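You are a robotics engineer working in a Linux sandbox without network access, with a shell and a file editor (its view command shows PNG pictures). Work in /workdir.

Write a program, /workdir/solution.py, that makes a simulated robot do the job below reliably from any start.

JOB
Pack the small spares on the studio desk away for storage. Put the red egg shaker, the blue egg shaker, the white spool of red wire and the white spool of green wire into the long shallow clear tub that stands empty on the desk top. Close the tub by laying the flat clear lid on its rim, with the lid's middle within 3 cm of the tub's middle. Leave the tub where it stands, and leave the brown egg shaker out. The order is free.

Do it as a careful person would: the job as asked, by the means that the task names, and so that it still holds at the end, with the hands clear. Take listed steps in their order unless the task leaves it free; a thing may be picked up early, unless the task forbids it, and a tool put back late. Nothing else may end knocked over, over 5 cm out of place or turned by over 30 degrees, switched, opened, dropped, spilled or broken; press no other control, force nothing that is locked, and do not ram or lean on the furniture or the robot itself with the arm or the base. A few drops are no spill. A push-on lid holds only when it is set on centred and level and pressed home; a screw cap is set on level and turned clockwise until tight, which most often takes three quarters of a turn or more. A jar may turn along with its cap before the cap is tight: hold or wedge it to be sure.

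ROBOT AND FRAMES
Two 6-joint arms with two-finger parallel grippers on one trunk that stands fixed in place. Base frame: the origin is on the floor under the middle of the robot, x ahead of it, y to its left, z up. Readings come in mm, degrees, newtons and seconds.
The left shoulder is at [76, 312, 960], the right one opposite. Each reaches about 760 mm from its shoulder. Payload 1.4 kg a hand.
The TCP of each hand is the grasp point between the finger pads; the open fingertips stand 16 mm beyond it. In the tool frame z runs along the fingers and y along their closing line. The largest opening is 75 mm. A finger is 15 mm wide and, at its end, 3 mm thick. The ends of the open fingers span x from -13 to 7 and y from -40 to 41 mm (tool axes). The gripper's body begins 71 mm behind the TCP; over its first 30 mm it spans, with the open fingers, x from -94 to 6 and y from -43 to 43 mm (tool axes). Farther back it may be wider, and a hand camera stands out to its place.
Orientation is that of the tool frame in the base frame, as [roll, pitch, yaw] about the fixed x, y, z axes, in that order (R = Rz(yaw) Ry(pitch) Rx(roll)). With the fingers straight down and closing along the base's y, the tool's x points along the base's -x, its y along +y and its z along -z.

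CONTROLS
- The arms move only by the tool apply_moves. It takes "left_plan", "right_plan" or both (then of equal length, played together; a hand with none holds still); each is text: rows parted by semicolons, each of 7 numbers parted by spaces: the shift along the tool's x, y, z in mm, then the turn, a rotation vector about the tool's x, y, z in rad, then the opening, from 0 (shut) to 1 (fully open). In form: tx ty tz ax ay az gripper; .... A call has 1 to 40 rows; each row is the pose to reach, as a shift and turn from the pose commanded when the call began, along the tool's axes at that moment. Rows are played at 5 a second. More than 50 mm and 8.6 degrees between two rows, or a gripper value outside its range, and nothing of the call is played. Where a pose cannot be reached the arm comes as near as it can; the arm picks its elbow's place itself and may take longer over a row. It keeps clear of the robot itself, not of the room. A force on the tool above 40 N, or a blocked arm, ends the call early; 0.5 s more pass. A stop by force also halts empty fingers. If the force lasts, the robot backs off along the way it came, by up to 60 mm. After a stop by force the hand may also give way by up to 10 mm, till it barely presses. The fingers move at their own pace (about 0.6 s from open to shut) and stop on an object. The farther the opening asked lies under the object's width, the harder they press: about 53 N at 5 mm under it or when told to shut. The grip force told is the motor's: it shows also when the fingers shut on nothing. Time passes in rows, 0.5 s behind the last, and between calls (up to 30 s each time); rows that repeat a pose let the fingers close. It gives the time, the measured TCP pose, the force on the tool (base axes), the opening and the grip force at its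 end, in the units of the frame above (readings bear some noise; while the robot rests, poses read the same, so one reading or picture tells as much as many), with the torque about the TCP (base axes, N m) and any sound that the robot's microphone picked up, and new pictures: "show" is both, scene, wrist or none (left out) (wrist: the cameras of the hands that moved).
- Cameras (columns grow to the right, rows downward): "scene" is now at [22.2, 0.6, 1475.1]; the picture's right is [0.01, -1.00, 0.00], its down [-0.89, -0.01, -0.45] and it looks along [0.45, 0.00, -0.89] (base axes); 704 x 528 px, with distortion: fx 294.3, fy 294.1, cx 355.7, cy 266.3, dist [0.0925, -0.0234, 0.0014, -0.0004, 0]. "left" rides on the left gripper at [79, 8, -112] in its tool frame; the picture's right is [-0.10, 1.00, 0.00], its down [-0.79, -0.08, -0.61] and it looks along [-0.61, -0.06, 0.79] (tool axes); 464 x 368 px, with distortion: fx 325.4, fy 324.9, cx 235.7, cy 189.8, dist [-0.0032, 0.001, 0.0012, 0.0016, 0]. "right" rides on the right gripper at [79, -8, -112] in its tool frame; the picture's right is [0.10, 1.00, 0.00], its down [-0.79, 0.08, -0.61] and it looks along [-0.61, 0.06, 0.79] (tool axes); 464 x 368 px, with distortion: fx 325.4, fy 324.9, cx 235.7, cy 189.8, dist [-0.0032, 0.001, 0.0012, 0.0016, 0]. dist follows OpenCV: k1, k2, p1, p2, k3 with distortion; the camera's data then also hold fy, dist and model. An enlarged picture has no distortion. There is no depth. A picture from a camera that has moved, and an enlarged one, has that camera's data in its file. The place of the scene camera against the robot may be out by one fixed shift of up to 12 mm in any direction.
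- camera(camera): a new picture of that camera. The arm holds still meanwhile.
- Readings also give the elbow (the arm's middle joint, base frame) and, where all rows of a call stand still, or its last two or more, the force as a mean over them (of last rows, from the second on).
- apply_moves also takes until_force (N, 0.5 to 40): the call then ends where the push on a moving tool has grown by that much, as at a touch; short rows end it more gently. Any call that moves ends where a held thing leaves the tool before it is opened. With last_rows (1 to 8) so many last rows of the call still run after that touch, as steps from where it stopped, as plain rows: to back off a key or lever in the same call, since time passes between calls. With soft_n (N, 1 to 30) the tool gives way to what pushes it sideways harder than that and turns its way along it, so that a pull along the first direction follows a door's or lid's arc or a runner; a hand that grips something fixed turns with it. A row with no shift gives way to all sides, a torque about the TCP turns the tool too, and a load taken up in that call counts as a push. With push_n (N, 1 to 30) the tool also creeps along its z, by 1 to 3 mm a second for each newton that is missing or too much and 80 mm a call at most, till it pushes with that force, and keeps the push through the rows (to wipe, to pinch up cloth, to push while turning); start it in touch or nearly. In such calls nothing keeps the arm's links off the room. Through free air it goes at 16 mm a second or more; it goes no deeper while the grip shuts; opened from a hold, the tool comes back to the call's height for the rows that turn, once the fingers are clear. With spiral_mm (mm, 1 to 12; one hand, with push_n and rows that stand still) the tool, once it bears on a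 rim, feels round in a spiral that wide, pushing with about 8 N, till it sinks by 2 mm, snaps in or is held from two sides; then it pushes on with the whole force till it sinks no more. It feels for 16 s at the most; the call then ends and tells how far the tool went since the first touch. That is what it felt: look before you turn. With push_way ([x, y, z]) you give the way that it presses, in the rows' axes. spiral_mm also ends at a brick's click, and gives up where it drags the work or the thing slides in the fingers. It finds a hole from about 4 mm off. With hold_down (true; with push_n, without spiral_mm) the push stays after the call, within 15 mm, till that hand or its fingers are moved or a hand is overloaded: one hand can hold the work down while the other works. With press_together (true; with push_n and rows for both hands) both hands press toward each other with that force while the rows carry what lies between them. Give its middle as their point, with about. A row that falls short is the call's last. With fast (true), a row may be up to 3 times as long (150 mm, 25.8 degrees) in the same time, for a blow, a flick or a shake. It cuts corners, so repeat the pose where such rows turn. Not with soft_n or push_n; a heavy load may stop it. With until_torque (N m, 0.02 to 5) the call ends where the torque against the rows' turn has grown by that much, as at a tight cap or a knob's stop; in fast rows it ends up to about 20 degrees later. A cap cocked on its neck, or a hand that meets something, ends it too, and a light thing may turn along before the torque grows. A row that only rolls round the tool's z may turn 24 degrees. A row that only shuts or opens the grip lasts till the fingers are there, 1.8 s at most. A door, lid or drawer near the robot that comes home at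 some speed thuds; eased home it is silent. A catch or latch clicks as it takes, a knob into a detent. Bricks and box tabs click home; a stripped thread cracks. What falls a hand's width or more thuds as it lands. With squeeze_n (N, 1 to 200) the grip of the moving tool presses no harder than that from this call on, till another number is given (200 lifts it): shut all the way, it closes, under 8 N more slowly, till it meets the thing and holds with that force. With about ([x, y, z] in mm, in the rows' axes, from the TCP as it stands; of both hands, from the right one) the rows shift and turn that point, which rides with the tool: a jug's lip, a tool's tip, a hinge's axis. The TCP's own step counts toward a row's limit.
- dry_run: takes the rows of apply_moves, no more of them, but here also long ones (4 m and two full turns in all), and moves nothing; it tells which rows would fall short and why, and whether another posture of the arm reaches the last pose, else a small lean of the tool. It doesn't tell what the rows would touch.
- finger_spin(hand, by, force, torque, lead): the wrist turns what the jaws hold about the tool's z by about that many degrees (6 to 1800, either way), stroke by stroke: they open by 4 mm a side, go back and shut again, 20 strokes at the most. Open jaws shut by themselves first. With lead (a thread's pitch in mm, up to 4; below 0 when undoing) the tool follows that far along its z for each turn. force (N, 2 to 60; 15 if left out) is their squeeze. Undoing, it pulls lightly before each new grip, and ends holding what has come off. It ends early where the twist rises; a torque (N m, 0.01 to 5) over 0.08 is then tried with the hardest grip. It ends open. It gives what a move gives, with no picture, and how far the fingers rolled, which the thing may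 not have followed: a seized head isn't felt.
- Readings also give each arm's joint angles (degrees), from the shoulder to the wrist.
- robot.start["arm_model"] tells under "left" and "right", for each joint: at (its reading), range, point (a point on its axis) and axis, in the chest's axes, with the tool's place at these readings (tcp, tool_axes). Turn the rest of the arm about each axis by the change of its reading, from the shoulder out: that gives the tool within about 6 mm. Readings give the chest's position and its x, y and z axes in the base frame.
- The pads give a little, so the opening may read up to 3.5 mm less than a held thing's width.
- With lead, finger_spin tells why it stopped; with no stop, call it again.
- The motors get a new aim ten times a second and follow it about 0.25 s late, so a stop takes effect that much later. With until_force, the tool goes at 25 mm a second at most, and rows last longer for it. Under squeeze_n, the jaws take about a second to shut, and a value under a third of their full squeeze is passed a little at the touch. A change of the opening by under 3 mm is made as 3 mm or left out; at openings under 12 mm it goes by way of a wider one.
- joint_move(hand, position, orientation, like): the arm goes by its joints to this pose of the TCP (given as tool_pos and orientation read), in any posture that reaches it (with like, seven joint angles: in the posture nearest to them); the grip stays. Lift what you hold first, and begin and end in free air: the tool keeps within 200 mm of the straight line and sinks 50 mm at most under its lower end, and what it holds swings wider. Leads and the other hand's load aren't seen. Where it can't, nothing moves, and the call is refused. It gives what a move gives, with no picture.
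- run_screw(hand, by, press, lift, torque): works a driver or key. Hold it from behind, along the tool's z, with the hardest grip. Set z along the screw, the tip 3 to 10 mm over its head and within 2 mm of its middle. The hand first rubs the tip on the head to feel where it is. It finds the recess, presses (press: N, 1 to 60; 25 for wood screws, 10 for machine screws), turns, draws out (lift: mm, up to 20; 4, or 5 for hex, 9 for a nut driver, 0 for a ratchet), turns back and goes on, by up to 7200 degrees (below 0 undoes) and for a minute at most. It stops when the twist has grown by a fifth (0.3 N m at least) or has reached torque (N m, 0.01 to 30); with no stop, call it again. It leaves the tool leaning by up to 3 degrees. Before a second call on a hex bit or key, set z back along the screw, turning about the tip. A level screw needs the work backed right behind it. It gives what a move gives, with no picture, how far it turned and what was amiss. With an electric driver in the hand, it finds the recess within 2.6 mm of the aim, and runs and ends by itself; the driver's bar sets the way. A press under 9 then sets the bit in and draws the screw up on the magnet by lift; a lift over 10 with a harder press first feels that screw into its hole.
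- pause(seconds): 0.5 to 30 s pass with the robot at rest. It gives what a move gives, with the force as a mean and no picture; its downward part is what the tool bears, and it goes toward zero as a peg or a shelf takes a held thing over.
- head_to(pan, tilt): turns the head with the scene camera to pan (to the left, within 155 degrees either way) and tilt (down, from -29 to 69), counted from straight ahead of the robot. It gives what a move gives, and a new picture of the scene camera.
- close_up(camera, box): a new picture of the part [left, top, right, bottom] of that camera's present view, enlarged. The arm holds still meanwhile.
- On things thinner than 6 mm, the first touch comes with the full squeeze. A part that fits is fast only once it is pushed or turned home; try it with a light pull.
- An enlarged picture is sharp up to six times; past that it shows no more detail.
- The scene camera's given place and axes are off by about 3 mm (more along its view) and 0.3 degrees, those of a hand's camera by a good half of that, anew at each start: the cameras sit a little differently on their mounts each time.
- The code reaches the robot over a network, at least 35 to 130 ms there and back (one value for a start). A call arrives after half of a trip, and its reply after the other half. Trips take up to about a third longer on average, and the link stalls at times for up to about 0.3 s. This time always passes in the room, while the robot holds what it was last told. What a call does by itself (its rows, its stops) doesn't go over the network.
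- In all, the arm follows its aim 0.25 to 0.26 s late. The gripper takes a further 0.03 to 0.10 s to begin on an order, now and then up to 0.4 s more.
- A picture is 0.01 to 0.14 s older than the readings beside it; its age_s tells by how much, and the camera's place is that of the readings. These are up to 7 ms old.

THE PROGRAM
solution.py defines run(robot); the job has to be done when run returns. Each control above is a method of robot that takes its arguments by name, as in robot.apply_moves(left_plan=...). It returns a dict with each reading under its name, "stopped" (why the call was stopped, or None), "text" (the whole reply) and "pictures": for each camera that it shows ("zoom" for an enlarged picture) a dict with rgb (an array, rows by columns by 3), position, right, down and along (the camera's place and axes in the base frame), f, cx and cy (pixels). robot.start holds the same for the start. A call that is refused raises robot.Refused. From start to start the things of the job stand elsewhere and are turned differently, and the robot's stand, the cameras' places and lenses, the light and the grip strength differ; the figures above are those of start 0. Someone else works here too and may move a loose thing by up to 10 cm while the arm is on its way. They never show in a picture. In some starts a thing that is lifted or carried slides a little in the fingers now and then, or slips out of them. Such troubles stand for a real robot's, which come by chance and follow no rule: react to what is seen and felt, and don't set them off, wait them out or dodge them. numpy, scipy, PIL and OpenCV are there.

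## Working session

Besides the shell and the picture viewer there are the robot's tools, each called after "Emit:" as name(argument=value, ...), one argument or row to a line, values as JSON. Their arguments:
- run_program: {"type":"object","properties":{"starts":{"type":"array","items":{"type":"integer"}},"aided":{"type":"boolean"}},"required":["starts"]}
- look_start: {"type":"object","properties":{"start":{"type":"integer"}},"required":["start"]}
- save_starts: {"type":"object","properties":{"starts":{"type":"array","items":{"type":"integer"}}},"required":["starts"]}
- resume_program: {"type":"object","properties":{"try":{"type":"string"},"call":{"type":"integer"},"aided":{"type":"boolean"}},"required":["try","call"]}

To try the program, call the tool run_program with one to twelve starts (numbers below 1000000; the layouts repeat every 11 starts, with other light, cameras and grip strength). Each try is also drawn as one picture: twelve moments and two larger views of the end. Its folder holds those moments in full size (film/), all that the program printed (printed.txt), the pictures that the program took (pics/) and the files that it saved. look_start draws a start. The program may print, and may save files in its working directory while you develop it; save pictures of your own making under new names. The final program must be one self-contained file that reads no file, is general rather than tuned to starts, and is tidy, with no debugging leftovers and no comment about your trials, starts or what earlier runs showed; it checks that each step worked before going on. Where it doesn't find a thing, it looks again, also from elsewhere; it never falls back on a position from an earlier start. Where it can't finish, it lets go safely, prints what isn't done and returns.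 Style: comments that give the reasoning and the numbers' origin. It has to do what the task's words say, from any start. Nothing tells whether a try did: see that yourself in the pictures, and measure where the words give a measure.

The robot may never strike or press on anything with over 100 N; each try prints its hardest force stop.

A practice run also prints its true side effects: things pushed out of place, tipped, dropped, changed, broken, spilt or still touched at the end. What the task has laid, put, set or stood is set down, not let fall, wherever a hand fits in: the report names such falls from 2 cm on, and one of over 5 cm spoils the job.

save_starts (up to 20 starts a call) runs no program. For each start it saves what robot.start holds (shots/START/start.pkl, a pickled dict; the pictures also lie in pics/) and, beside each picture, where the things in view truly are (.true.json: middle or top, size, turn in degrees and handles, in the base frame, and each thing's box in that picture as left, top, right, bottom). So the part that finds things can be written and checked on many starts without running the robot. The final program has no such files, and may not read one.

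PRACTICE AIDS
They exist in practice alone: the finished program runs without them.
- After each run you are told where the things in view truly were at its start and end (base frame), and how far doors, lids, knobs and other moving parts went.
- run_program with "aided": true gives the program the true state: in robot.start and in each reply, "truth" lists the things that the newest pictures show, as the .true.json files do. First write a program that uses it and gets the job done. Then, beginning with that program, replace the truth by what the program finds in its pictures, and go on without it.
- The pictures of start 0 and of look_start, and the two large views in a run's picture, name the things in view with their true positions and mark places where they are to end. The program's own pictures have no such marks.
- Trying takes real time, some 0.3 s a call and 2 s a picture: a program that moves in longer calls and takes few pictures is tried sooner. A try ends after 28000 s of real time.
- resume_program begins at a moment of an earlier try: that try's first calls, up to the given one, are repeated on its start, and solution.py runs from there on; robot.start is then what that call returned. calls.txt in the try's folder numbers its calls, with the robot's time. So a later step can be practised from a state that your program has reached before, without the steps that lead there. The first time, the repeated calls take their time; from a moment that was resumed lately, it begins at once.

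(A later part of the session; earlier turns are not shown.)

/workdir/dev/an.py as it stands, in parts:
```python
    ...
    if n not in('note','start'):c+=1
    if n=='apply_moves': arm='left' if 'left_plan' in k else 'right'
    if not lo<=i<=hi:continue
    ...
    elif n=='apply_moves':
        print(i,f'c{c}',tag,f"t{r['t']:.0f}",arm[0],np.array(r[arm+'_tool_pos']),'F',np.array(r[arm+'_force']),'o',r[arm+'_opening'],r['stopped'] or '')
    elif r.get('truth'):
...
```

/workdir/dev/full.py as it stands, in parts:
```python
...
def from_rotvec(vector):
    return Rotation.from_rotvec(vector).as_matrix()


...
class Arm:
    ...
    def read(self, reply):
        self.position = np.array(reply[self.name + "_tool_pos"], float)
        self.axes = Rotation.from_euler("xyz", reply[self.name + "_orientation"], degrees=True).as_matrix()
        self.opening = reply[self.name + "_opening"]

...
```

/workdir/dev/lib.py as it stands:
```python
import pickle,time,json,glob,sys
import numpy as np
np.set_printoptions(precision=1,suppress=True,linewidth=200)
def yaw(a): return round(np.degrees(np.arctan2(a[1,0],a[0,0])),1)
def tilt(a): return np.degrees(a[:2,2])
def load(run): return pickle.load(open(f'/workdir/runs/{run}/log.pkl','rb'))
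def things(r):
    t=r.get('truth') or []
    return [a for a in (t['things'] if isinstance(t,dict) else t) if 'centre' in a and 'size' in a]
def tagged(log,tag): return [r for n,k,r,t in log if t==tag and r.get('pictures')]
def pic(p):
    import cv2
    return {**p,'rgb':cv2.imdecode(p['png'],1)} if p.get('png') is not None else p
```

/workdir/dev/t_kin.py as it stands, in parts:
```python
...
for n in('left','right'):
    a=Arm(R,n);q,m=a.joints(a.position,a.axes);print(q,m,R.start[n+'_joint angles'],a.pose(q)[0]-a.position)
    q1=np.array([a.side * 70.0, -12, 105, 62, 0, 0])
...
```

```bash
cd /workdir/dev && cat > t9.py <<'E'
from lib import *
from scipy.spatial.transform import Rotation as R
log=load(sys.argv[1]);lo,hi=int(sys.argv[2]),int(sys.argv[3]);verbose=len(sys.argv)>4
aim={}
for a in('left','right'):
    s=log[0][2];aim[a]=[np.array(s[a+'_tool_pos'],float),R.from_euler('xyz',s[a+'_orientation'],degrees=True)]
for i,(n,k,r,tag) in enumerate(log):
    if n!='apply_moves':continue
    a='left' if 'left_plan' in k else 'right'
    row=np.array(k[a+'_plan'].split(';')[-1].split(),float)
    aim[a]=[aim[a][0]+aim[a][1].apply(row[:3]),aim[a][1]*R.from_rotvec(row[3:6])]
    p=np.array(r[a+'_tool_pos']);o=R.from_euler('xyz',r[a+'_orientation'],degrees=True)
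    if lo<=i<=hi:
        print(i,a[0],tag.split('/')[-4:-2],'lag',aim[a][0]-p,np.degrees((aim[a][1]*o.inv()).as_rotvec()),'q',np.array(r[a+'_joint angles']))
        if verbose: print('     ',r['text'][:400].replace('\n',' | '))
E
python3 t9.py 009_start36 0 125; python3 t9.py 009_start36 51 51 v; python3 t9.py 009_start36 64 72 v
```

```text
1 l ['move'] lag [1.  0.6 6.8] [-0.  -1.1  0.2] q [ 0.5 21.9  0.  88.  71.  89.6 -0.2]
2 l ['park', 'move'] lag [-3.2  0.6 -1.6] [ 0.5 -0.4  0.3] q [-69.2 -11.3   0.  103.9  62.9  90.4   0.4]
3 r ['move'] lag [1.9 0.5 3.7] [ 0.  -0.8  0. ] q [  0.2   1.6   0.  112.1  66.9  90.4  -0.3]
4 r ['park', 'move'] lag [-0.1 -0.8  4.8] [-0.9 -0.4 -0.1] q [-69.8 -11.4   0.  105.4  62.   90.2   0.1]
14 l ['approach', 'move'] lag [ 0.6 -3.7 -3.4] [-0.4  0.2 -0.7] q [ -3.8  40.    0.   58.1  74.8  56.5 -78.4]
15 l ['reach', 'move'] lag [-0.4 -3.4 -8.7] [-0.6  0.8 -0.5] q [ -3.5  41.4   0.   64.3  67.5  55.6 -79.3]
18 l ['reach', 'move'] lag [-3.3 -1.8 -6.8] [-0.3  1.  -0.1] q [ -0.7  42.7   0.   71.9  57.3  55.6 -76.2]
21 l ['reach', 'move'] lag [-3.6 -1.3 -9.3] [ 0.2  1.1 -0.1] q [  0.8  43.9   0.   76.4  50.4  55.6 -73.9]
24 l ['reach', 'move'] lag [-3.4 -0.9 -7.6] [ 0.4  1.1 -0. ] q [  1.1  44.1   0.   76.7  49.9  55.9 -73.6]
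25 l ['pack_spares', 'pack'] lag [-3.5 -0.9 -7.2] [0.2 1.1 0. ] q [  1.2  44.2   0.   76.7  49.8  56.1 -73.6]
26 l ['reach', 'move'] lag [ 7.  -1.6 15.1] [-0.2 -2.2 -0. ] q [  1.3  43.6   0.   73.3  57.   56.6 -73.5]
27 l ['reach', 'move'] lag [ 5.3 -1.4 13.3] [-0.6 -1.9 -0.2] q [  1.4  41.7   0.   71.1  57.3  56.6 -73.2]
28 l ['reach', 'move'] lag [ 1.9 -1.7  9. ] [-0.6 -1.1 -0.2] q [  1.4  41.4   0.   55.4  72.6  56.6 -73.2]
29 l ['reach', 'move'] lag [ 2.3 -3.7  3.8] [-0.5 -1.3  0.4] q [29.7 55.9  0.  34.5 49.8 98.9 13.2]
33 l ['reach', 'move'] lag [ 2.1 -3.1  2.6] [-0.4 -0.9  0.1] q [30.  63.6  0.  32.8 49.3 99.7 14. ]
34 l ['reach', 'move'] lag [ 1.6 -3.1  6.8] [-0.6 -1.3  0. ] q [30.  64.1  0.  39.1 43.3 99.7 13.9]
35 l ['reach', 'move'] lag [ 1.9 -3.2 12. ] [-0.9 -1.7 -0.1] q [30.  64.1  0.  39.4 43.2 99.6 14. ]
36 l ['reach', 'move'] lag [ 3.4 -3.4 17.3] [-1.1 -2.  -0.3] q [30.  63.2  0.  41.1 42.2 99.7 14. ]
37 l ['lower', 'move'] lag [ 3.2 -2.9 11. ] [-1.1 -1.7 -0.3] q [30.  63.   0.  41.9 41.  99.6 13.7]
38 l ['pack_spares', 'pack'] lag [ 2.5 -2.1 10.6] [-0.9 -1.4 -0.2] q [30.  62.8  0.  42.3 40.5 99.7 13.8]
39 l ['reach', 'move'] lag [-1.1 -0.5 -5.1] [ 0.4  0.6 -0.1] q [30.  62.2  0.  30.5 49.9 99.5 13.7]
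40 l ['reach', 'move'] lag [ -1.9   0.6 -10.4] [ 0.5  1.1 -0. ] q [30.1 64.1  0.  29.8 51.1 99.7 13.7]
41 l ['reach', 'move'] lag [-2.2  0.5  3.9] [-0.1 -0.4  0. ] q [30.1 63.5  0.  23.3 55.9 99.7 13.7]
42 l ['reach', 'move'] lag [-1.  -0.4  9.2] [-0.5 -1.  -0. ] q [30.1 60.3  0.  27.6 53.7 99.8 13.7]
43 l ['park', 'move'] lag [-1.3 -2.   0.2] [-0.4 -0.2  0. ] q [-70.6 -11.4   0.  102.4  63.8  89.1  -0.3]
51 r ['approach', 'move'] lag [-0.4  0.4 -4.1] [-0.6  0.2 -0.4] q [  9.2  45.2   0.   45.7  80.9 105.3  91.8]
52 r ['reach', 'move'] lag [ 0.3  1.8 -9.4] [-0.5  2.5 -0.3] q [  9.2  54.2   0.   36.8  87.4 105.5  92.4]
55 r ['reach', 'move'] lag [ -0.1   0.7 -11. ] [-0.1  2.7 -0.1] q [  8.4  55.2   0.   44.3  80.7 105.4  91.6]
58 r ['reach', 'move'] lag [-2.9 -1.5 -9.8] [-0.2  2.5 -0.2] q [  7.3  56.5   0.   50.3  73.4 104.9  90.2]
61 r ['reach', 'move'] lag [ 1.1 -0.1  5.6] [-0.   0.6 -0.1] q [  7.2  54.5   0.   48.5  77.1 104.8  90.1]
62 r ['reach', 'move'] lag [2.5 0.8 3.7] [-0.2  0.8  0. ] q [  7.2  52.4   0.   48.5  77.1 104.7  90.1]
63 r ['reach', 'move'] lag [3.5 0.6 3.5] [-0.2  0.7 -0.1] q [  7.2  45.1   0.   47.9  79.1 104.7  90. ]
64 r ['park', 'move'] lag [3.3 2.1 9.3] [-0.8  1.6 -0. ] q [-70.7 -11.7   0.  105.9  61.   88.8  -0.1]
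72 r ['approach', 'move'] lag [ 2.4  2.6 -9.3] [-0.8  2.5 -0.2] q [  9.1  46.    0.   42.   83.6 105.   92. ]
73 r ['reach', 'move'] lag [  3.6   2.6 -25.1] [-1.1  5.5 -0.2] q [  9.3  53.1   0.   36.6  87.9 105.2  92.4]
74 r ['reach', 'move'] lag [  5.1   2.8 -36.2] [-1.3  8.1 -0.1] q [  9.3  53.4   0.   37.   87.6 105.2  92.4]
75 r ['reach', 'move'] lag [  6.7   3.4 -41.7] [-1.5 10.   0. ] q [  9.2  54.3   0.   36.6  87.9 105.1  92.4]
78 r ['reach', 'move'] lag [  0.3  -0.6 -47.8] [-1.4 10.8 -0.1] q [  8.4  57.2   0.   39.4  83.  105.2  91.4]
79 r ['reach', 'move'] lag [  0.6  -0.4 -36.1] [-1.   9.4 -0. ] q [  8.1  57.2   0.   43.3  81.1 105.2  91.1]
80 r ['reach', 'move'] lag [  2.2   0.6 -29.5] [-0.9  8.8 -0.5] q [  8.   55.6   0.   45.3  80.  105.1  90.6]
83 r ['reach', 'move'] lag [ -5.6   0.  -45.3] [-0.9 10.  -0.3] q [  7.   55.9   0.   47.8  75.1 105.1  90.2]
84 r ['reach', 'move'] lag [ -6.6   0.5 -38.2] [-1.   9.7  0. ] q [  6.9  56.1   0.   52.6  71.6 104.8  90.1]
85 r ['reach', 'move'] lag [ -5.3   1.2 -31. ] [-1.1  8.9 -0.1] q [  6.9  56.1   0.   52.7  72.  104.8  89.8]
88 r ['reach', 'move'] lag [  1.9   2.  -25.7] [-1.1  8.5 -0. ] q [  6.9  53.7   0.   49.1  78.4 104.8  89.8]
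89 r ['reach', 'move'] lag [  2.6   1.3 -39.3] [-1.2  9.6 -0.1] q [  7.   53.9   0.   44.5  81.1 104.8  89.8]
90 r ['reach', 'move'] lag [  0.8   0.5 -41.7] [-1.3  9.8 -0.2] q [  6.9  56.5   0.   42.2  81.8 104.8  89.8]
91 r ['reach', 'move'] lag [ 12.3   2.1 -26.7] [-1.   8.3 -0.2] q [  6.9  43.3   0.   54.2  76.5 104.8  89.8]
92 r ['reach', 'move'] lag [ 15.7   2.7 -39.2] [-1.2  9.7 -0.2] q [  6.9  43.4   0.   48.1  79.7 104.7  89.7]
93 r ['reach', 'move'] lag [ 11.3   2.8 -41.2] [-1.4 10.  -0.1] q [  6.8  47.3   0.   43.4  81.4 104.7  89.7]
94 r ['park', 'move'] lag [16.1  6.2 33.5] [-1.7  9.2 -0.1] q [-70.8 -11.8   0.  121.7  45.7  90.2  -1.1]
102 r ['approach', 'move'] lag [ 18.3   3.6 -34.6] [-1.6  9.9 -0.4] q [  9.6  33.6   0.   56.5  81.8 105.3  92.4]
103 r ['reach', 'move'] lag [ 29.5   3.6 -67.5] [-1.9 13.9 -0.4] q [  9.5  48.3   0.   41.4  86.9 105.3  92.6]
104 r ['reach', 'move'] lag [ 37.6   3.6 -91.3] [-2.2 17.2 -0.3] q [  9.4  50.3   0.   39.8  87.3 105.3  92.6]
105 r ['reach', 'move'] lag [  44.4    3.8 -112.2] [-2.3 20.  -0.2] q [  9.4  51.4   0.   38.5  88.  105.3  92.6]
108 r ['reach', 'move'] lag [  34.6   -1.9 -133.9] [-2.3 21.5 -0.4] q [  8.5  59.2   0.   31.8  87.8 105.3  91.3]
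109 r ['reach', 'move'] lag [  27.7   -2.9 -129.4] [-2.3 21.1 -0.4] q [  7.9  59.1   0.   38.   83.5 105.   90.8]
110 r ['reach', 'move'] lag [  28.9   -3.1 -118.3] [-2.3 20.  -0.5] q [  7.9  56.2   0.   45.   80.1 104.9  90.8]
113 r ['reach', 'move'] lag [  18.5   -5.3 -131.6] [-2.5 21.7 -0.4] q [  7.1  56.5   0.   47.4  74.5 105.   90.2]
114 r ['reach', 'move'] lag [  13.4   -5.8 -129.6] [-2.4 21.5 -0.2] q [  7.   57.5   0.   48.8  73.9 105.   90.1]
115 r ['reach', 'move'] lag [  12.2   -5.6 -121.3] [-2.5 21.6 -0.4] q [  6.9  55.8   0.   53.6  70.4 105.   89.7]
118 r ['reach', 'move'] lag [  27.2   -2.9 -112.7] [-2.4 20.9 -0.5] q [  6.9  50.9   0.   55.3  74.2 105.   89.6]
119 r ['reach', 'move'] lag [  32.5   -2.  -127.3] [-2.5 21.5 -0.5] q [  6.9  52.7   0.   46.9  79.7 105.   89.6]
120 r ['reach', 'move'] lag [  26.6   -2.1 -132.4] [-2.5 21.7 -0.5] q [  6.9  57.9   0.   39.4  82.3 105.   89.6]
121 r ['reach', 'move'] lag [  49.9    0.3 -117.2] [-2.4 20.1 -0.6] q [  6.9  40.5   0.   59.1  73.5 105.   89.6]
122 r ['reach', 'move'] lag [  59.     0.9 -133.3] [-2.7 21.4 -0.5] q [  6.9  42.7   0.   48.6  79.  104.9  89.8]
123 r ['reach', 'move'] lag [  53.3    0.9 -136.8] [-2.6 21.6 -0.3] q [  6.8  49.5   0.   39.3  82.5 105.   89.8]
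51 r ['approach', 'move'] lag [-0.4  0.4 -4.1] [-0.6  0.2 -0.4] q [  9.2  45.2   0.   45.7  80.9 105.3  91.8]
      t: 68.9 | left_tool_pos: [153.9, 559.6, 1038.0] | left_orientation: [-179.2, 25.1, -109.7] | left_force: [2.1, 2.3, 1.4] | left_wrist_torque: [0.04, -0.01, 0.05] | left_opening: 74.5 | left_grasp_force: 0.0 | left_joint angles: [-70.6, -11.4, 0.0, 102.5, 63.8, 89.1, -0.3] | left_elbow: [48.9, 270.0, 1219.0] | right_tool_pos: [543.4, -223.6, 958.9] | right_orientation: [171.1, 14.9, 95.1] | right_force: [-6.5, -1.9, -2.
64 r ['park', 'move'] lag [3.3 2.1 9.3] [-0.8  1.6 -0. ] q [-70.7 -11.7   0.  105.9  61.   88.8  -0.1]
      t: 82.9 | left_tool_pos: [153.4, 559.4, 1037.5] | left_orientation: [-179.2, 25.0, -109.7] | left_force: [1.9, 1.9, 1.8] | left_wrist_torque: [0.01, 0.01, -0.01] | left_opening: 74.5 | left_grasp_force: 0.1 | left_joint angles: [-70.7, -11.4, 0.0, 102.6, 63.8, 89.1, -0.3] | left_elbow: [49.2, 269.0, 1219.0] | right_tool_pos: [154.1, -559.3, 1023.4] | right_orientation: [178.9, 24.7, 109.4] | right_force: [1.4, -2.6, 1.
72 r ['approach', 'move'] lag [ 2.4  2.6 -9.3] [-0.8  2.5 -0.2] q [  9.1  46.    0.   42.   83.6 105.   92. ]
      t: 90.7 | left_tool_pos: [153.3, 559.2, 1037.4] | left_orientation: [-179.2, 25.0, -109.7] | left_force: [1.7, 1.6, 1.1] | left_wrist_torque: [-0.02, 0.02, 0.02] | left_opening: 74.5 | left_grasp_force: 0.0 | left_joint angles: [-70.7, -11.5, 0.0, 102.6, 63.8, 89.1, -0.3] | left_elbow: [49.2, 269.0, 1219.0] | right_tool_pos: [544.1, -223.0, 968.6] | right_orientation: [170.8, 14.6, 94.9] | right_force: [-4.2, -1.8, -1.
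```

```bash
cd /workdir/dev && python3 - <<'E'
from lib import *
log=load('009_start36')
for i in (51,52,73,74):
    r=log[i][2]
    print(i,[ (k,v) for k,v in r.items() if k not in('text','truth','pictures') and not k.startswith(('left','right','chest'))])
    print('   ',[s for s in r['text'].split('\n') if not s.startswith(('left','right','chest'))])
am=log[0][2]['arm_model']['right'];print({k:v for k,v in am.items() if k in('at','range')})
import glob,collections
c=collections.Counter()
for d in sorted(glob.glob('/workdir/runs/009_*')):
    log=load(d.split('/')[-1])
    for i,(n,k,r,t) in enumerate(log):
        if 'text' in r:
            for s in r['text'].split('\n'):
                if not s.startswith(('left_','right_','chest','t:','head')): c[s[:150]]+=1
for s,n in c.most_common(30):print(n,s)
E
```

```text
51 [('stopped', None), ('t', 68.9), ('head pan, tilt', [-0.1, 52.0])]
    ['t: 68.9', 'head pan, tilt: [-0.1, 52.0]']
52 [('stopped', None), ('t', 70.3), ('head pan, tilt', [-0.1, 52.0])]
    ['t: 70.3', 'head pan, tilt: [-0.1, 52.0]']
73 [('stopped', None), ('t', 91.9), ('head pan, tilt', [-0.1, 52.0])]
    ['t: 91.9', 'head pan, tilt: [-0.1, 52.0]']
74 [('stopped', None), ('t', 92.9), ('head pan, tilt', [-0.1, 52.0])]
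    ['t: 92.9', 'head pan, tilt: [-0.1, 52.0]']
{'at': [0.27, 7.98, 0.0, 118.32, 53.5, 90.37, -0.21], 'range': [[-148.0, 173.0], [-88.0, 118.0], [0.0, 0.0], [2.0, 175.0], [-88.0, 88.0], [2.0, 178.0], [-118.0, 118.0]]}
164 taken
130 left joints allow a turn about the tool's z of: [120.0, -120.0]
89 right joints allow a turn about the tool's z of: [120.0, -120.0]
66 left joints allow a turn about the tool's z of: [150.0, -90.0]
62 stops so far: 1, the hardest at 40 N
48 left joints allow a turn about the tool's z of: [30.0, -200.0]
47 left joints allow a turn about the tool's z of: [40.0, -190.0]
35 right joints allow a turn about the tool's z of: [100.0, -130.0]
32 left joints allow a turn about the tool's z of: [100.0, -140.0]
31 left joints allow a turn about the tool's z of: [130.0, -100.0]
31 right joints allow a turn about the tool's z of: [80.0, -160.0]
24 left joints allow a turn about the tool's z of: [50.0, -180.0]
23 right joints allow a turn about the tool's z of: [90.0, -150.0]
22 right joints allow a turn about the tool's z of: [10.0, -50.0]
21 left joints allow a turn about the tool's z of: [10.0, -220.0]
21 left joints allow a turn about the tool's z of: [160.0, -80.0]
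21 right joints allow a turn about the tool's z of: [0.0, -40.0]
20 right joints allow a turn about the tool's z of: [20.0, -30.0]
18 right joints allow a turn about the tool's z of: [210.0, -20.0]
17 right joints allow a turn about the tool's z of: [200.0, -40.0]
16 2.67 times; it has an f, cx and cy of its own
14 right joints allow a turn about the tool's z of: [210.0, -30.0]
14 2.25 times; it has an f, cx and cy of its own
14 right joints allow a turn about the tool's z of: [0.0, -50.0]
14 3.13 times; it has an f, cx and cy of its own
13 left joints allow a turn about the tool's z of: [70.0, -10.0]
13 right joints allow a turn about the tool's z of: [220.0, -20.0]
12 2.49 times; it has an f, cx and cy of its own
12 left joints allow a turn about the tool's z of: [70.0, -20.0]
12 right joints allow a turn about the tool's z of: [110.0, -130.0]
```

```bash
cd /workdir/dev && cat > mont.py <<'E'
from lib import *
import cv2
# mont.py out RUN:idx ...
ims=[]
for a in sys.argv[2:]:
    run,ids=a.split(':');log=load(run)
    for i in ids.split(','):
        p=next(iter(log[int(i)][2]['pictures'].values()));im=pic(p)['rgb'][...,::-1].copy()
        im=cv2.resize(im,(464,368)) if im.shape[1]!=464 else im
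        cv2.putText(im,f'{run[-7:]}:{i}',(5,18),0,0.6,(0,255,255),2);ims.append(im)
n=3
while len(ims)%n:ims.append(np.zeros_like(ims[0]))
cv2.imwrite(sys.argv[1],np.vstack([np.hstack(ims[i:i+n]) for i in range(0,len(ims),n)]))
E
python3 mont.py /tmp/m.png 009_start36:53,56,59,81,86,116
python3 an.py 009_start40 1 400 | grep -v close_up | cut -c1-200 | tail -62
```

```text
103 c89 pack/approach/reach t129 r [ 490.7 -249.5  914.7] F [1.4 0.7 0.6] o 68.0 
104 c90 pack/approach/reach t130 r [ 487.4 -251.6  919.9] F [9.3 1.3 1.3] o 68.0 
105 c91 pack/approach/sight/look camera spo[531 40 839]y177t0 sha[596 319 848]y169t0 sha[ 502 -255 848]y106t0 spo[ 576 -277 835]y104t0 lid[ 510 -420 873]y-90t0 tub[530  0 857]y0t0
106    sight (array([ 508. , -254.5,  852.1]), array([0., 0., 1.]))
107 c92 pack/approach/reach t131 r [ 501.9 -252.   893.8] F [-7.9 -0.1 -0.1] o 68.0 
108 c93 pack/approach/reach t132 r [ 499.8 -254.4  886.3] F [-2.1  1.7 -0.6] o 68.0 
109 c94 pack/approach/sight/look camera spo[531 40 839]y177t0 sha[596 319 848]y169t0 sha[ 502 -255 848]y106t0 spo[ 576 -277 835]y104t0 lid[ 510 -420 873]y-90t0 tub[530  0 857]y0t0
110    sight (array([ 506.5, -256.1,  849.4]), array([0., 0., 1.]))
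111 c95 pack/approach/reach t134 r [ 504.5 -255.1  850.4] F [ 0.1 -0.3  1.8] o 68.0 
112 c96 pack/approach/sight/look camera spo[531 40 839]y177t0 sha[596 319 848]y169t0 sha[ 502 -255 848]y106t0 spo[ 576 -277 835]y104t0 lid[ 510 -420 873]y-90t0 tub[530  0 857]y0t0
113    sight (array([ 505. , -256.9,  848.7]), array([0., 0., 1.]))
114 c97 pack/approach/reach t134 r [ 499.3 -255.7  843. ] F [1.1 1.  1.6] o 68.0 
115 c98 pack/approach/reach t135 r [ 498.3 -256.6  841.5] F [-2.   0.2 -0.8] o 68.0 
116 c99 pack/approach/reach t136 r [ 497.7 -256.7  843.6] F [ 2.   0.  -2.3] o 68.0 
117 c100 pack/grip t139 r [ 498.2 -257.   846.7] F [-1.1  0.3 -0.1] o 42.6 
118 c101 pack/carry_into_tub/rise/reach t140 r [ 496.1 -258.2  885.8] F [-0.9  0.7 -2.6] o 42.6 
119 c102 pack/carry_into_tub/rise/reach t142 r [ 494.6 -261.   953.9] F [-0.8  0.6 -2.4] o 42.6 
120 c103 pack/carry_into_tub/hover/reach t147 r [ 539.7 -107.9  967.6] F [-12.6  -5.5  -6.7] o 42.6 
121 c104 pack/carry_into_tub/hover/reach t148 r [ 531.8 -110.3  943.5] F [8.7 4.1 1.6] o 42.6 
123 c106 pack/carry_into_tub/sight/look camera spo[531 40 839]y177t0 sha[596 319 848]y169t0 sha[ 528 -115 939]y-167t4 spo[ 576 -277 835]y104t0 lid[ 510 -420 873]y-90t0 tub[530  0 857]y0t0
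124    sight (array([ 533.4, -105.7,  944.3]), array([0., 0., 1.]))
125 c107 pack/carry_into_tub/lower/reach t150 r [577.6 -89.7 902.2] F [-7.4 -2.7 -4.5] o 42.6 
126 c108 pack/carry_into_tub/lower/reach t152 r [ 505.2 -119.3  874. ] F [ 4.3  1.6 -1.7] o 42.6 
127 c109 pack/carry_into_tub/lower/reach t154 r [ 527.9 -110.   888.4] F [ 3.   1.1 -1.8] o 42.6 
128 c110 pack/carry_into_tub/lower/reach t155 r [ 537.8 -107.4  872.6] F [-5.9 -1.6 -1.9] o 42.6 
129 c111 pack/carry_into_tub/lower/reach t156 r [ 528.8 -110.7  856.7] F [-15.8  -6.3  -5.4] o 42.6 
130 c112 pack/carry_into_tub/lower/reach t157 r [ 535.4 -108.6  861.5] F [-12.9  -5.4  -5. ] o 42.6 
131 c113 pack/carry_into_tub/lower t158 r [ 513.2 -118.8  851.3] F [1.  0.8 1.4] o 42.6 
132 c114 pack/grip t160 r [ 515.  -118.9  852.9] F [-10.5  -2.6  -2. ] o 56.8 
133 c115 pack/withdraw/rise/reach t161 r [ 495.3 -128.8  884.8] F [10.6  4.5  0.6] o 56.8 
134 c116 pack/withdraw/rise/reach t163 r [ 503.1 -124.9  897.4] F [ 4.7  1.9 -0.7] o 56.8 
135 c117 pack/withdraw/rise/reach t164 r [ 514.  -119.3  904.3] F [-8.7 -4.2 -1.9] o 56.8 
136 c118 pack/withdraw/rise/reach t165 r [ 506.4 -121.9  937.2] F [-4.9 -2.8 -3. ] o 56.8 
137 c119 pack/withdraw/rise/reach t166 r [ 514.  -119.7  956.7] F [2.3 0.5 0.3] o 56.8 
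138 c120 pack/withdraw/park t173 r [ 152.4 -559.4  995.4] F [-0.3  1.9 -1.9] o 74.6 
144    survey tub [533.7  -1.8] 89.9 lid 0.76 [ 515.4 -424.1  866.4] [('red spool', array([535.5,  37.9])), ('red egg', array([ 508.9, -123.3])), ('blue egg', array([601.6, 318.6])), ('green spool', a
145    plan green spool right 20.0 15 20.0 16 [533.6 -61.8 838. ]
146 c126 pack/approach t181 r [ 582.1 -299.3  983. ] F [5.2 0.  0.7] o 74.6 
147 c127 pack/approach/reach t182 r [ 590.2 -296.3  934.6] F [ 3.8 -0.2 -1.5] o 74.6 
148 c128 pack/approach/reach t183 r [ 589.4 -297.1  928.5] F [ 3.7  0.2 -1.4] o 74.6 
149 c129 pack/approach/reach t184 r [ 584.  -296.8  922.6] F [ 2.8  0.8 -1.7] o 74.6 
150 c130 pack/approach/sight/look camera spo[531 40 839]y177t0 sha[596 319 848]y169t0 sha[ 506 -121 852]y-169t0 spo[ 576 -277 835]y104t0 lid[ 510 -420 873]y-90t0 tub[530  0 857]y0t0
151    sight (array([ 589.1, -273.9,  841.7]), array([-0.1, -0. ,  1. ]))
152 c131 pack/approach/reach t185 r [ 589.5 -295.6  922.7] F [-12.8   1.1  -6.5] o 74.6 
153 c132 pack/approach/reach t186 r [ 590.6 -295.4  919.1] F [-5.9  1.3 -3. ] o 74.6 
154 c133 pack/approach/reach t187 r [ 584.7 -295.   909.3] F [ 1.5  0.2 -1.3] o 74.6 
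155 c134 pack/approach/sight/look camera spo[531 40 839]y177t0 sha[596 319 848]y169t0 sha[ 506 -121 852]y-169t0 spo[ 576 -277 835]y104t0 lid[ 510 -420 873]y-90t0 tub[530  0 857]y0t0
156    sight (array([ 588.7, -272.2,  841.4]), array([-0.1, -0. ,  1. ]))
157 c135 pack/approach/reach t188 r [ 589.1 -291.4  908.1] F [-13.7   0.5  -5.8] o 74.6 
158 c136 pack/approach/reach t190 r [ 590.6 -289.7  905.9] F [-5.8  1.7 -1.7] o 74.6 
159 c137 pack/approach/reach t190 r [ 594.2 -287.7  900.2] F [-9.6  0.9 -4.4] o 74.6 
160 c138 pack/approach/sight/look camera spo[531 40 839]y177t0 sha[596 319 848]y169t0 sha[ 506 -121 852]y-169t0 spo[ 576 -277 835]y104t0 lid[ 510 -420 873]y-90t0 tub[530  0 857]y0t0
161    sight (array([ 589.7, -272.2,  841.2]), array([-0.1, -0. ,  1. ]))
162 c139 pack/approach/reach t192 r [ 610.7 -287.1  902.6] F [-13.8   0.8  -5. ] o 74.6 
163 c140 pack/approach/reach t192 r [ 602.6 -285.7  886. ] F [ 8.3 -0.7 -3.6] o 74.6 
164 c141 pack/approach/reach t193 r [ 608.8 -285.1  894.1] F [-14.2   1.6  -4.7] o 74.6 
165 c142 pack/grip t199 r [ 604.4 -284.8  885.6] F [-8.3  1.3 -4.9] o 0.0 
166 c143 pack/grip t200 r [ 604.4 -284.8  885.7] F [-7.8  0.8 -4.7] o 0.0 
167 c144 pack/grip t202 r [ 604.6 -284.7  886. ] F [-6.5  0.7 -4.4] o 68.6 
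168 c145 pack/withdraw/rise/reach t203 r [ 528.  -284.5  885. ] F [13.3 -0.6  1.3] o 68.6 
169 c146 pack/withdraw/rise/reach t206 r [ 516.2 -284.5  971.8] F [ 8.9 -0.9  2.7] o 68.6 
170 c147 pack/withdraw/rise/reach t209 r [ 591.1 -285.5 1037.7] F [-3.8 -0.1 -4.5] o 68.6 
```

View /tmp/m.png

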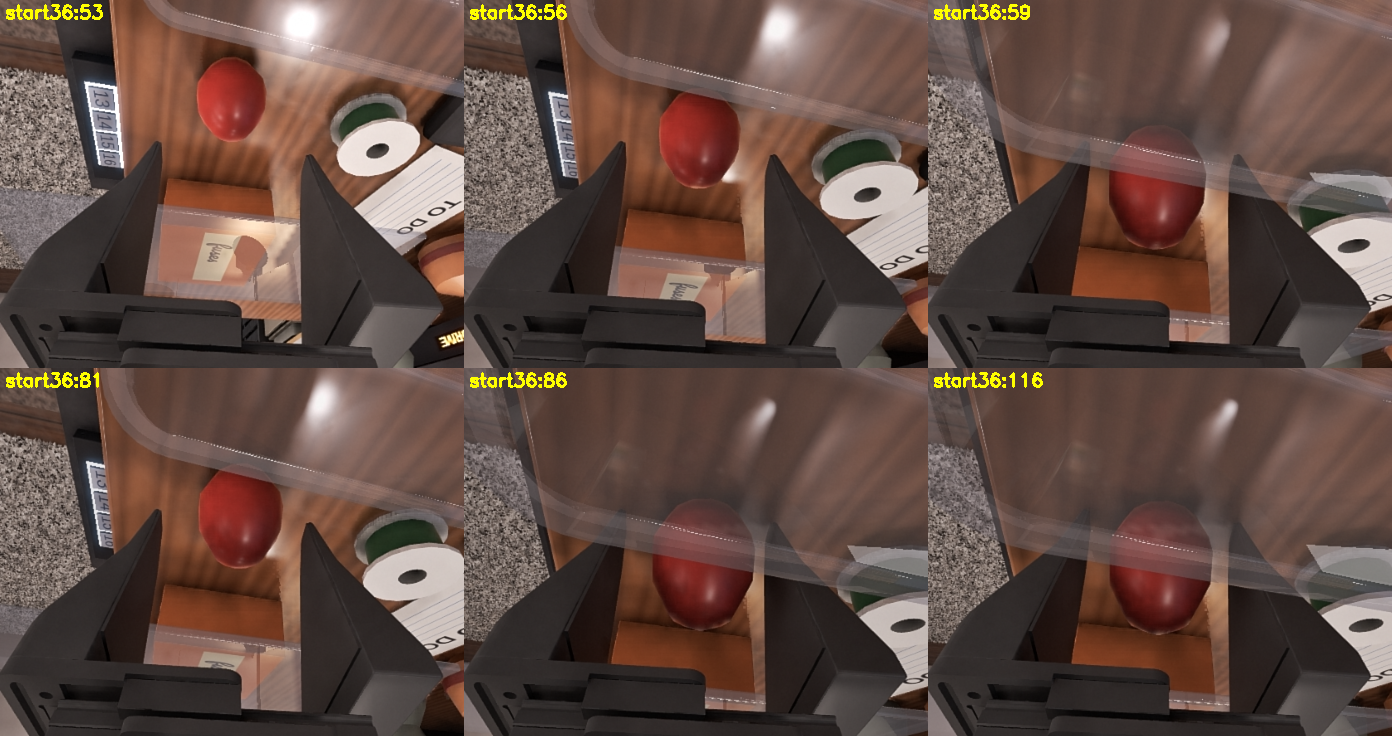

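```bash
cd /workdir/dev && cat > t10.py <<'E'
from lib import *
from scipy.spatial.transform import Rotation as R
lo=np.array([-148,-88,-1,2,-88,2,-118]);hi=np.array([148,118,1,175,88,178,118])
for run in sys.argv[1:]:
    log=load(run);aim={};out=[];mx={}
    for a in('left','right'):
        s=log[0][2];aim[a]=[np.array(s[a+'_tool_pos'],float),R.from_euler('xyz',s[a+'_orientation'],degrees=True)]
    for i,(n,k,r,tag) in enumerate(log):
        if n!='apply_moves':continue
        a='left' if 'left_plan' in k else 'right'
        row=np.array(k[a+'_plan'].split(';')[-1].split(),float)
        aim[a]=[aim[a][0]+aim[a][1].apply(row[:3]),aim[a][1]*R.from_rotvec(row[3:6])]
        p=np.array(r[a+'_tool_pos']);o=R.from_euler('xyz',r[a+'_orientation'],degrees=True)
        q=np.array(r[a+'_joint angles']);m=np.minimum(q-lo,hi-q);m[2]=99;m[3]=q[3]-13.8
        ang=np.degrees((aim[a][1]*o.inv()).magnitude());d=np.linalg.norm(aim[a][0]-p)
        if m.min()<2.5: out.append(f"{i}{a[0]}:j{m.argmin()}({ang:.0f})")
        key=(a[0],'lid' if 'lid' in tag else 'sp')
        mx[key]=np.maximum(mx.get(key,0),[d,ang])
    print(run,mx,out[:12])
E
python3 t10.py 008_start33 008_start34 009_start{35..43}
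for s in 41 42; do echo == $s; python3 an.py 009_start$s 1 600 | grep -E "sight|plan |survey tub|grip|pinch" | grep -v look | cut -c1-150; done
```

```text
008_start33 {('l', 'sp'): array([12.2,  2.1]), ('r', 'sp'): array([20.7,  2.9]), ('l', 'lid'): array([25.1,  3.3])} []
008_start34 {('l', 'sp'): array([12.3,  1.8]), ('r', 'sp'): array([43.7,  4.8]), ('l', 'lid'): array([25.2,  3.4]), ('r', 'lid'): array([38.2,  3.4])} ['53r:j4(3)', '54r:j4(4)']
009_start35 {('l', 'sp'): array([12.5,  1.6]), ('r', 'sp'): array([12.2,  1.6]), ('l', 'lid'): array([25.7,  4.2])} []
009_start36 {('l', 'sp'): array([17.9,  2.3]), ('r', 'sp'): array([146.8,  21.9])} ['52r:j4(3)', '73r:j4(6)', '74r:j4(8)', '75r:j4(10)', '103r:j4(14)', '104r:j4(17)', '105r:j4(20)', '108r:j4(22)']
009_start37 {('l', 'sp'): array([15.7,  2.3]), ('r', 'sp'): array([17.9,  2.4]), ('l', 'lid'): array([32.8,  4.4])} ['53l:j4(1)']
009_start38 {('l', 'sp'): array([15.3,  2.3]), ('r', 'sp'): array([24.3,  3. ]), ('l', 'lid'): array([29.8,  4.1]), ('r', 'lid'): array([11. ,  1.1])} []
009_start39 {('l', 'sp'): array([12.4,  1.9]), ('r', 'sp'): array([15.1,  1.9]), ('l', 'lid'): array([25.1,  6. ])} []
009_start40 {('l', 'sp'): array([14.8,  2. ]), ('r', 'sp'): array([602.6,  81.6])} []
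009_start41 {('l', 'sp'): array([18.3,  2.7]), ('r', 'sp'): array([37.1,  4.9]), ('l', 'lid'): array([31.4,  5.7]), ('r', 'lid'): array([37.7,  4.3])} ['161r:j4(1)', '162r:j4(2)', '163r:j4(2)', '177r:j4(2)', '178r:j4(4)']
009_start42 {('l', 'sp'): array([684. ,  63.9]), ('r', 'sp'): array([23.3,  2.7]), ('l', 'lid'): array([3379.5,  172.6])} ['254l:j3(0)', '255l:j3(2)', '256l:j3(0)', '257l:j3(3)', '258l:j3(3)', '259l:j3(1)', '260l:j3(2)', '261l:j3(64)', '262l:j3(64)', '272l:j3(90)', '273l:j3(98)', '274l:j3(106)']
009_start43 {('l', 'sp'): array([13. ,  1.8]), ('r', 'sp'): array([20.5,  4. ]), ('l', 'lid'): array([23.1,  3.5])} ['91r:j4(2)', '92r:j4(4)']
== 41
12    survey tub [542.1  27.1] 91.6 lid 0.87 [ 515.  -424.   871.8] [('blue egg', array([602.5, 299.4])), ('red spool', array([537.8, 351.6])), ('red 
13    plan red egg right 25.0 12 30.0 18 [561.   -2.4 849. ]
17    sight None
26    survey tub [542.3  27.2] 91.6 lid 0.89 [ 514.9 -423.8  872. ] [('blue egg', array([602.5, 299.5])), ('red spool', array([537.8, 351.6])), ('red 
27    plan red egg right 20.0 15 20.0 23 [545.3 -77.8 849. ]
31    sight (array([ 501.3, -286.9,  848. ]), array([0., 0., 1.]))
35    sight (array([ 501.2, -258.7,  838.3]), array([0., 0., 1.]))
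44    survey tub [542.3  27.2] 91.6 lid 0.89 [ 514.8 -423.7  872.1] [('blue egg', array([602.5, 299.4])), ('red spool', array([537.9, 351.7])), ('red 
45    plan red egg right 20.0 16 20.0 23 [545.3 -77.8 849. ]
49    sight (array([ 501.8, -285.9,  847.9]), array([0., 0., 1.]))
53    sight (array([ 501.2, -264.4,  840.9]), array([0., 0., 1.]))
57    sight (array([ 502.5, -242.3,  836.1]), array([0., 0., 1.]))
67    survey tub [542.3  27.2] 91.6 lid 0.88 [ 515.  -423.9  871.9] [('blue egg', array([602.5, 299.5])), ('red spool', array([537.8, 351.6])), ('red 
68    plan red egg right 20.0 15 20.0 23 [545.2 -77.7 849. ]
72    sight (array([ 501.1, -282.2,  847.8]), array([0., 0., 1.]))
76    sight (array([ 502.3, -265.2,  842. ]), array([0., 0., 1.]))
80    sight (array([ 502.6, -242.8,  836.1]), array([0., 0., 1.]))
90    survey tub [542.3  27.2] 91.6 lid 0.89 [ 514.9 -423.8  872. ] [('blue egg', array([602.6, 299.4])), ('red spool', array([537.8, 351.7])), ('red 
91    plan red egg right 25.0 12 30.0 18 [561.1  -2.2 849. ]
95    sight (array([ 500.1, -267.1,  839.5]), array([0., 0., 1.]))
99    sight (array([ 501.9, -254. ,  838.4]), array([0., 0., 1.]))
103    sight None
105 c83 pack/grip t157 r [ 497.3 -258.2  834.9] F [-0.8 -0.7  3. ] o 0.0 
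106 c84 pack/grip t158 r [ 497.3 -258.2  834.9] F [-0.8 -0.5  2.3] o 0.0 
107 c85 pack/grip t160 r [ 506.7 -258.   836.7] F [-1.3  0.5  1.4] o 57.1 
117    survey tub [542.3  27.2] 91.6 lid 0.89 [ 514.8 -423.7  872.1] [('blue egg', array([602.4, 299.5])), ('red spool', array([537.8, 351.7])), ('red
118    plan red egg right 5.0 16 10.0 19 [508.9 -63.8 849. ]
122    sight (array([534.7, 356. , 840.5]), array([-0.1,  0. ,  1. ]))
125    sight (array([532.5, 356.3, 840.1]), array([-0.1,  0. ,  1. ]))
128    sight (array([529.9, 356.8, 839.9]), array([-0.1,  0. ,  1. ]))
132 c105 pack/grip t193 l [521.4 359.  842.7] F [ 0.4  1.8 -0.4] o 54.5 
140    sight (array([543.8,  59.9, 943. ]), array([-0.2,  0. ,  1. ]))
148 c120 pack/grip t213 l [538.8  55.5 852.3] F [ 3.  -1.3 -1.3] o 69.3 
158    survey tub [538.5  29.8] 91.6 lid 0.89 [ 511.  -421.4  871.9] [('red spool', array([550.5,  62.6])), ('blue egg', array([598.6, 302.2])), ('red
159    plan red egg right 5.0 16 10.0 19 [505.  -61.2 849. ]
165    sight None
174    survey tub [538.3  29.7] 91.6 lid 0.89 [ 511.  -421.3  871.9] [('red spool', array([550.5,  62.6])), ('blue egg', array([598.5, 302.1])), ('red
175    plan red egg right 5.0 16 10.0 19 [504.9 -61.2 849. ]
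180    sight (array([ 560.4, -200.8,  835. ]), array([0., 0., 1.]))
183    sight (array([ 561.5, -200.1,  835.9]), array([0., 0., 1.]))
188    sight (array([ 563.3, -206.3,  837.5]), array([ 0., -0.,  1.]))
192 c156 pack/grip t270 r [ 562.3 -212.8  838.5] F [1.4 0.8 1.2] o 53.8 
200    sight (array([566.8, -26.7, 949.4]), array([-0.1, -0.1,  1. ]))
206 c169 pack/grip t289 r [552.3 -32.3 845.8] F [ 3.1  2.9 -0.3] o 69.0 
216    survey tub [539.2  27.2] 91.6 lid 0.9 [ 511.9 -423.9  871.9] [('red spool', array([551.3,  60. ])), ('green spool', array([566.8, -30.9])), ('b
217    plan red egg right 5.0 17 10.0 14 [505.4 -48.7 849. ]
222    sight (array([599.3, 300.9, 855.4]), array([0., 0., 1.]))
226    sight (array([598.4, 304.1, 853.6]), array([0., 0., 1.]))
230    sight (array([596.6, 304.8, 853.5]), array([0., 0., 1.]))
234 c192 pack/grip t321 l [591.7 305.2 851.6] F [ 3.   1.  -0.4] o 42.6 
243    sight (array([535.5, 130.5, 955.9]), array([0., 0., 1.]))
249 c206 pack/grip t340 l [534.3 136.5 854.6] F [ 6.7 -0.9  1.5] o 56.8 
258    survey tub [537.8  29.7] 91.6 lid 0.88 [ 510.4 -421.4  871.9] [('red spool', array([549.9,  62.6])), ('green spool', array([565.3, -28.2])), ('
259    plan red egg right 5.0 16 10.0 14 [504.  -46.3 849. ]
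261    pinch left [-70.   91.5   0. ] 8
268 c222 move_lid/take_lid/grip t376 l [ 442.3 -333.6  914.6] F [-0.1  0.1  1.1] o 5.6 
290 c240 move_lid/release_lid/grip t400 l [418.4 -27.2 934.2] F [0.3 0.  0.8] o 14.2 
291 c241 move_lid/release_lid/grip t401 l [418.3 -27.2 934.2] F [0.4 1.8 1.4] o 22.4 
292 c242 move_lid/release_lid/grip t402 l [418.3 -27.2 934.1] F [ 0.  -0.4  1.1] o 30.4 
293 c243 move_lid/release_lid/grip t403 l [418.2 -27.3 934. ] F [ 0.7 -0.2  1.6] o 40.3 
294 c244 move_lid/release_lid/grip t404 l [417.6 -26.2 934.1] F [0.7 2.2 3. ] o 50.5 
== 42
12    survey tub [589.   80.9] 96.6 lid 0.81 [ 558.  -415.7  869.3] [('blue egg', array([664.7, 314.1])), ('red spool', array([550.3, 358.1])), ('red 
13    plan red egg right 25.0 22 25.0 4 [563.6 -12.7 849. ]
17    sight (array([ 523.4, -275. ,  844.1]), array([0., 0., 1.]))
20    sight None
30    survey tub [589.   81.1] 96.6 lid 0.8 [ 558.  -415.7  869.3] [('blue egg', array([664.7, 314.2])), ('red spool', array([550.3, 358.1])), ('red e
31    plan red egg right 25.0 21 25.0 4 [563.6 -12.4 849. ]
35    sight (array([ 523.7, -274.6,  843.7]), array([0., 0., 1.]))
38    sight (array([ 522.4, -255.9,  840.6]), array([0., 0., 1.]))
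41    sight None
45 c36 pack/grip t56 r [ 518.7 -258.5  836.3] F [ 2.  -0.1  0.5] o 39.1 
52    sight (array([537.8, -17.8, 954.3]), array([0., 0., 1.]))
58 c48 pack/grip t75 r [559.6 -12.8 845. ] F [-0.1  0.8  0. ] o 57.0 
69    survey tub [589.4  85.9] 96.6 lid 0.8 [ 558.7 -409.1  869.4] [('red egg', array([540.7, -18.2])), ('blue egg', array([665.3, 320.8])), ('red spo
70    plan red spool left 20.0 42 20.0 29 [569.9  98.7 838. ]
74    sight (array([558.2, 351.9, 839.5]), array([-0.1,  0. ,  1. ]))
77    sight None
86    survey tub [589.5  85.9] 96.6 lid 0.8 [ 558.6 -409.2  869.2] [('red egg', array([540.7, -18.2])), ('blue egg', array([665.1, 320.8])), ('red spo
87    plan green spool right 35.0 20 35.0 14 [598.   11.4 838. ]
91    sight (array([ 617.8, -261.6,  839. ]), array([-0.1,  0.1,  1. ]))
94    sight (array([ 616.5, -261.2,  838.2]), array([-0. ,  0.1,  1. ]))
98    sight None
100 c81 pack/grip t125 r [ 614.4 -257.6  842.5] F [6.6 2.1 3.5] o 53.6 
107    sight (array([598.7,   5.9, 947.2]), array([-0.2, -0.1,  1. ]))
112 c92 pack/grip t143 r [596.4  12.  848.2] F [-0.5 -0.3 -0.3] o 68.4 
123    survey tub [590.   79.3] 96.6 lid 0.82 [ 559.5 -416.   869.1] [('red egg', array([540.7, -18.2])), ('green spool', array([601.2,  13.9])), ('bl
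124    plan red spool left 45.0 14 35.0 21 [579.8 168.7 838. ]
128    sight (array([649.5, 365.9, 845.2]), array([-0.1, -0. ,  1. ]))
132    sight (array([648.3, 365.1, 844.7]), array([-0.1,  0. ,  1. ]))
135    sight (array([646.9, 363.9, 843.6]), array([-0.1,  0. ,  1. ]))
137 c112 pack/grip t172 l [646.5 365.9 846.9] F [-8.7 -2.1  0. ] o 54.0 
144    sight (array([576.1, 167.3, 938.6]), array([0.1, 0. , 1. ]))
151 c125 pack/grip t189 l [580.3 165.7 857.4] F [2.  0.  1.1] o 69.2 
161    survey tub [589.8  76.8] 96.6 lid 0.8 [ 558.9 -418.2  869.3] [('red egg', array([540.7, -18.2])), ('green spool', array([600.9,  11.6])), ('red
162    plan blue egg left 50.0 13 45.0 12 [588.1  91.7 849. ]
168    sight (array([665.9, 309.8, 859.2]), array([0., 0., 1.]))
173    sight None
182    survey tub [589.8  76.8] 96.6 lid 0.8 [ 558.9 -418.3  869.2] [('red egg', array([540.7, -18.2])), ('green spool', array([600.9,  11.6])), ('red
183    plan blue egg left 50.0 13 45.0 12 [588.1  91.7 849. ]
188    sight (array([665.9, 309.8, 858.4]), array([0., 0., 1.]))
192    sight (array([664.2, 309.6, 857.4]), array([0., 0., 1.]))
196    sight (array([659.2, 322.5, 863.1]), array([0., 0., 1.]))
200 c165 pack/grip t242 l [655.5 324.9 864.8] F [ 3.9  0.5 -0.4] o 41.8 
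205 c170 pack/grip t251 l [585.9  92.  944. ] F [ 7.  -3.5  0.6] o 41.8 
214 c179 pack/grip t264 l [656.5 324.6 869.9] F [-4.5 -0.7 -0.3] o 56.6 
225    survey tub [565.3 -18.1] 90.8 lid 0.8 [ 558.9 -418.3  869.2] [('red egg', array([540.7, -18.2])), ('green spool', array([569.9, -84. ])), ('blu
226    plan blue egg left 35.0 45 35.0 2 [600.9  12.4 849. ]
230    sight (array([673.6, 307.7, 858.3]), array([0., 0., 1.]))
233    sight (array([672.7, 307.8, 856.2]), array([0., 0., 1.]))
236    sight (array([672.5, 308.6, 856.2]), array([0., 0., 1.]))
240 c200 pack/grip t292 l [667.3 309.  849.1] F [ 6.8 -0.6  1.9] o 42.2 
247    sight (array([602.2,  14.1, 962.2]), array([0., 0., 1.]))
255 c214 pack/grip t310 l [605.5   7.3 867.9] F [-0.1 -0.8 -1.6] o 57.4 
268    survey tub [565.5 -20.5] 90.8 lid 0.8 [ 559.2 -420.7  869.2] [('red egg', array([540.7, -18.2])), ('green spool', array([570.1, -86.4])), ('blu
271    pinch left [-110.    91.5    0. ] 16
289 c245 move_lid/release_lid/grip t374 l [717.4 248.1 931.5] F [-0.5  0.3 -1.2] o 14.1 
290 c246 move_lid/release_lid/grip t376 l [717.4 247.8 931.6] F [-0.2 -0.7 -0.2] o 22.0 
291 c247 move_lid/release_lid/grip t377 l [717.4 248.1 931.6] F [ 0.5  0.3 -0.3] o 30.0 
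292 c248 move_lid/release_lid/grip t378 l [717.4 247.8 931.7] F [-0.4 -1.1 -0.7] o 39.9 
293 c249 move_lid/release_lid/grip t379 l [717.4 248.2 931.7] F [ 1.3 -0.5 -0.4] o 50.2 
```

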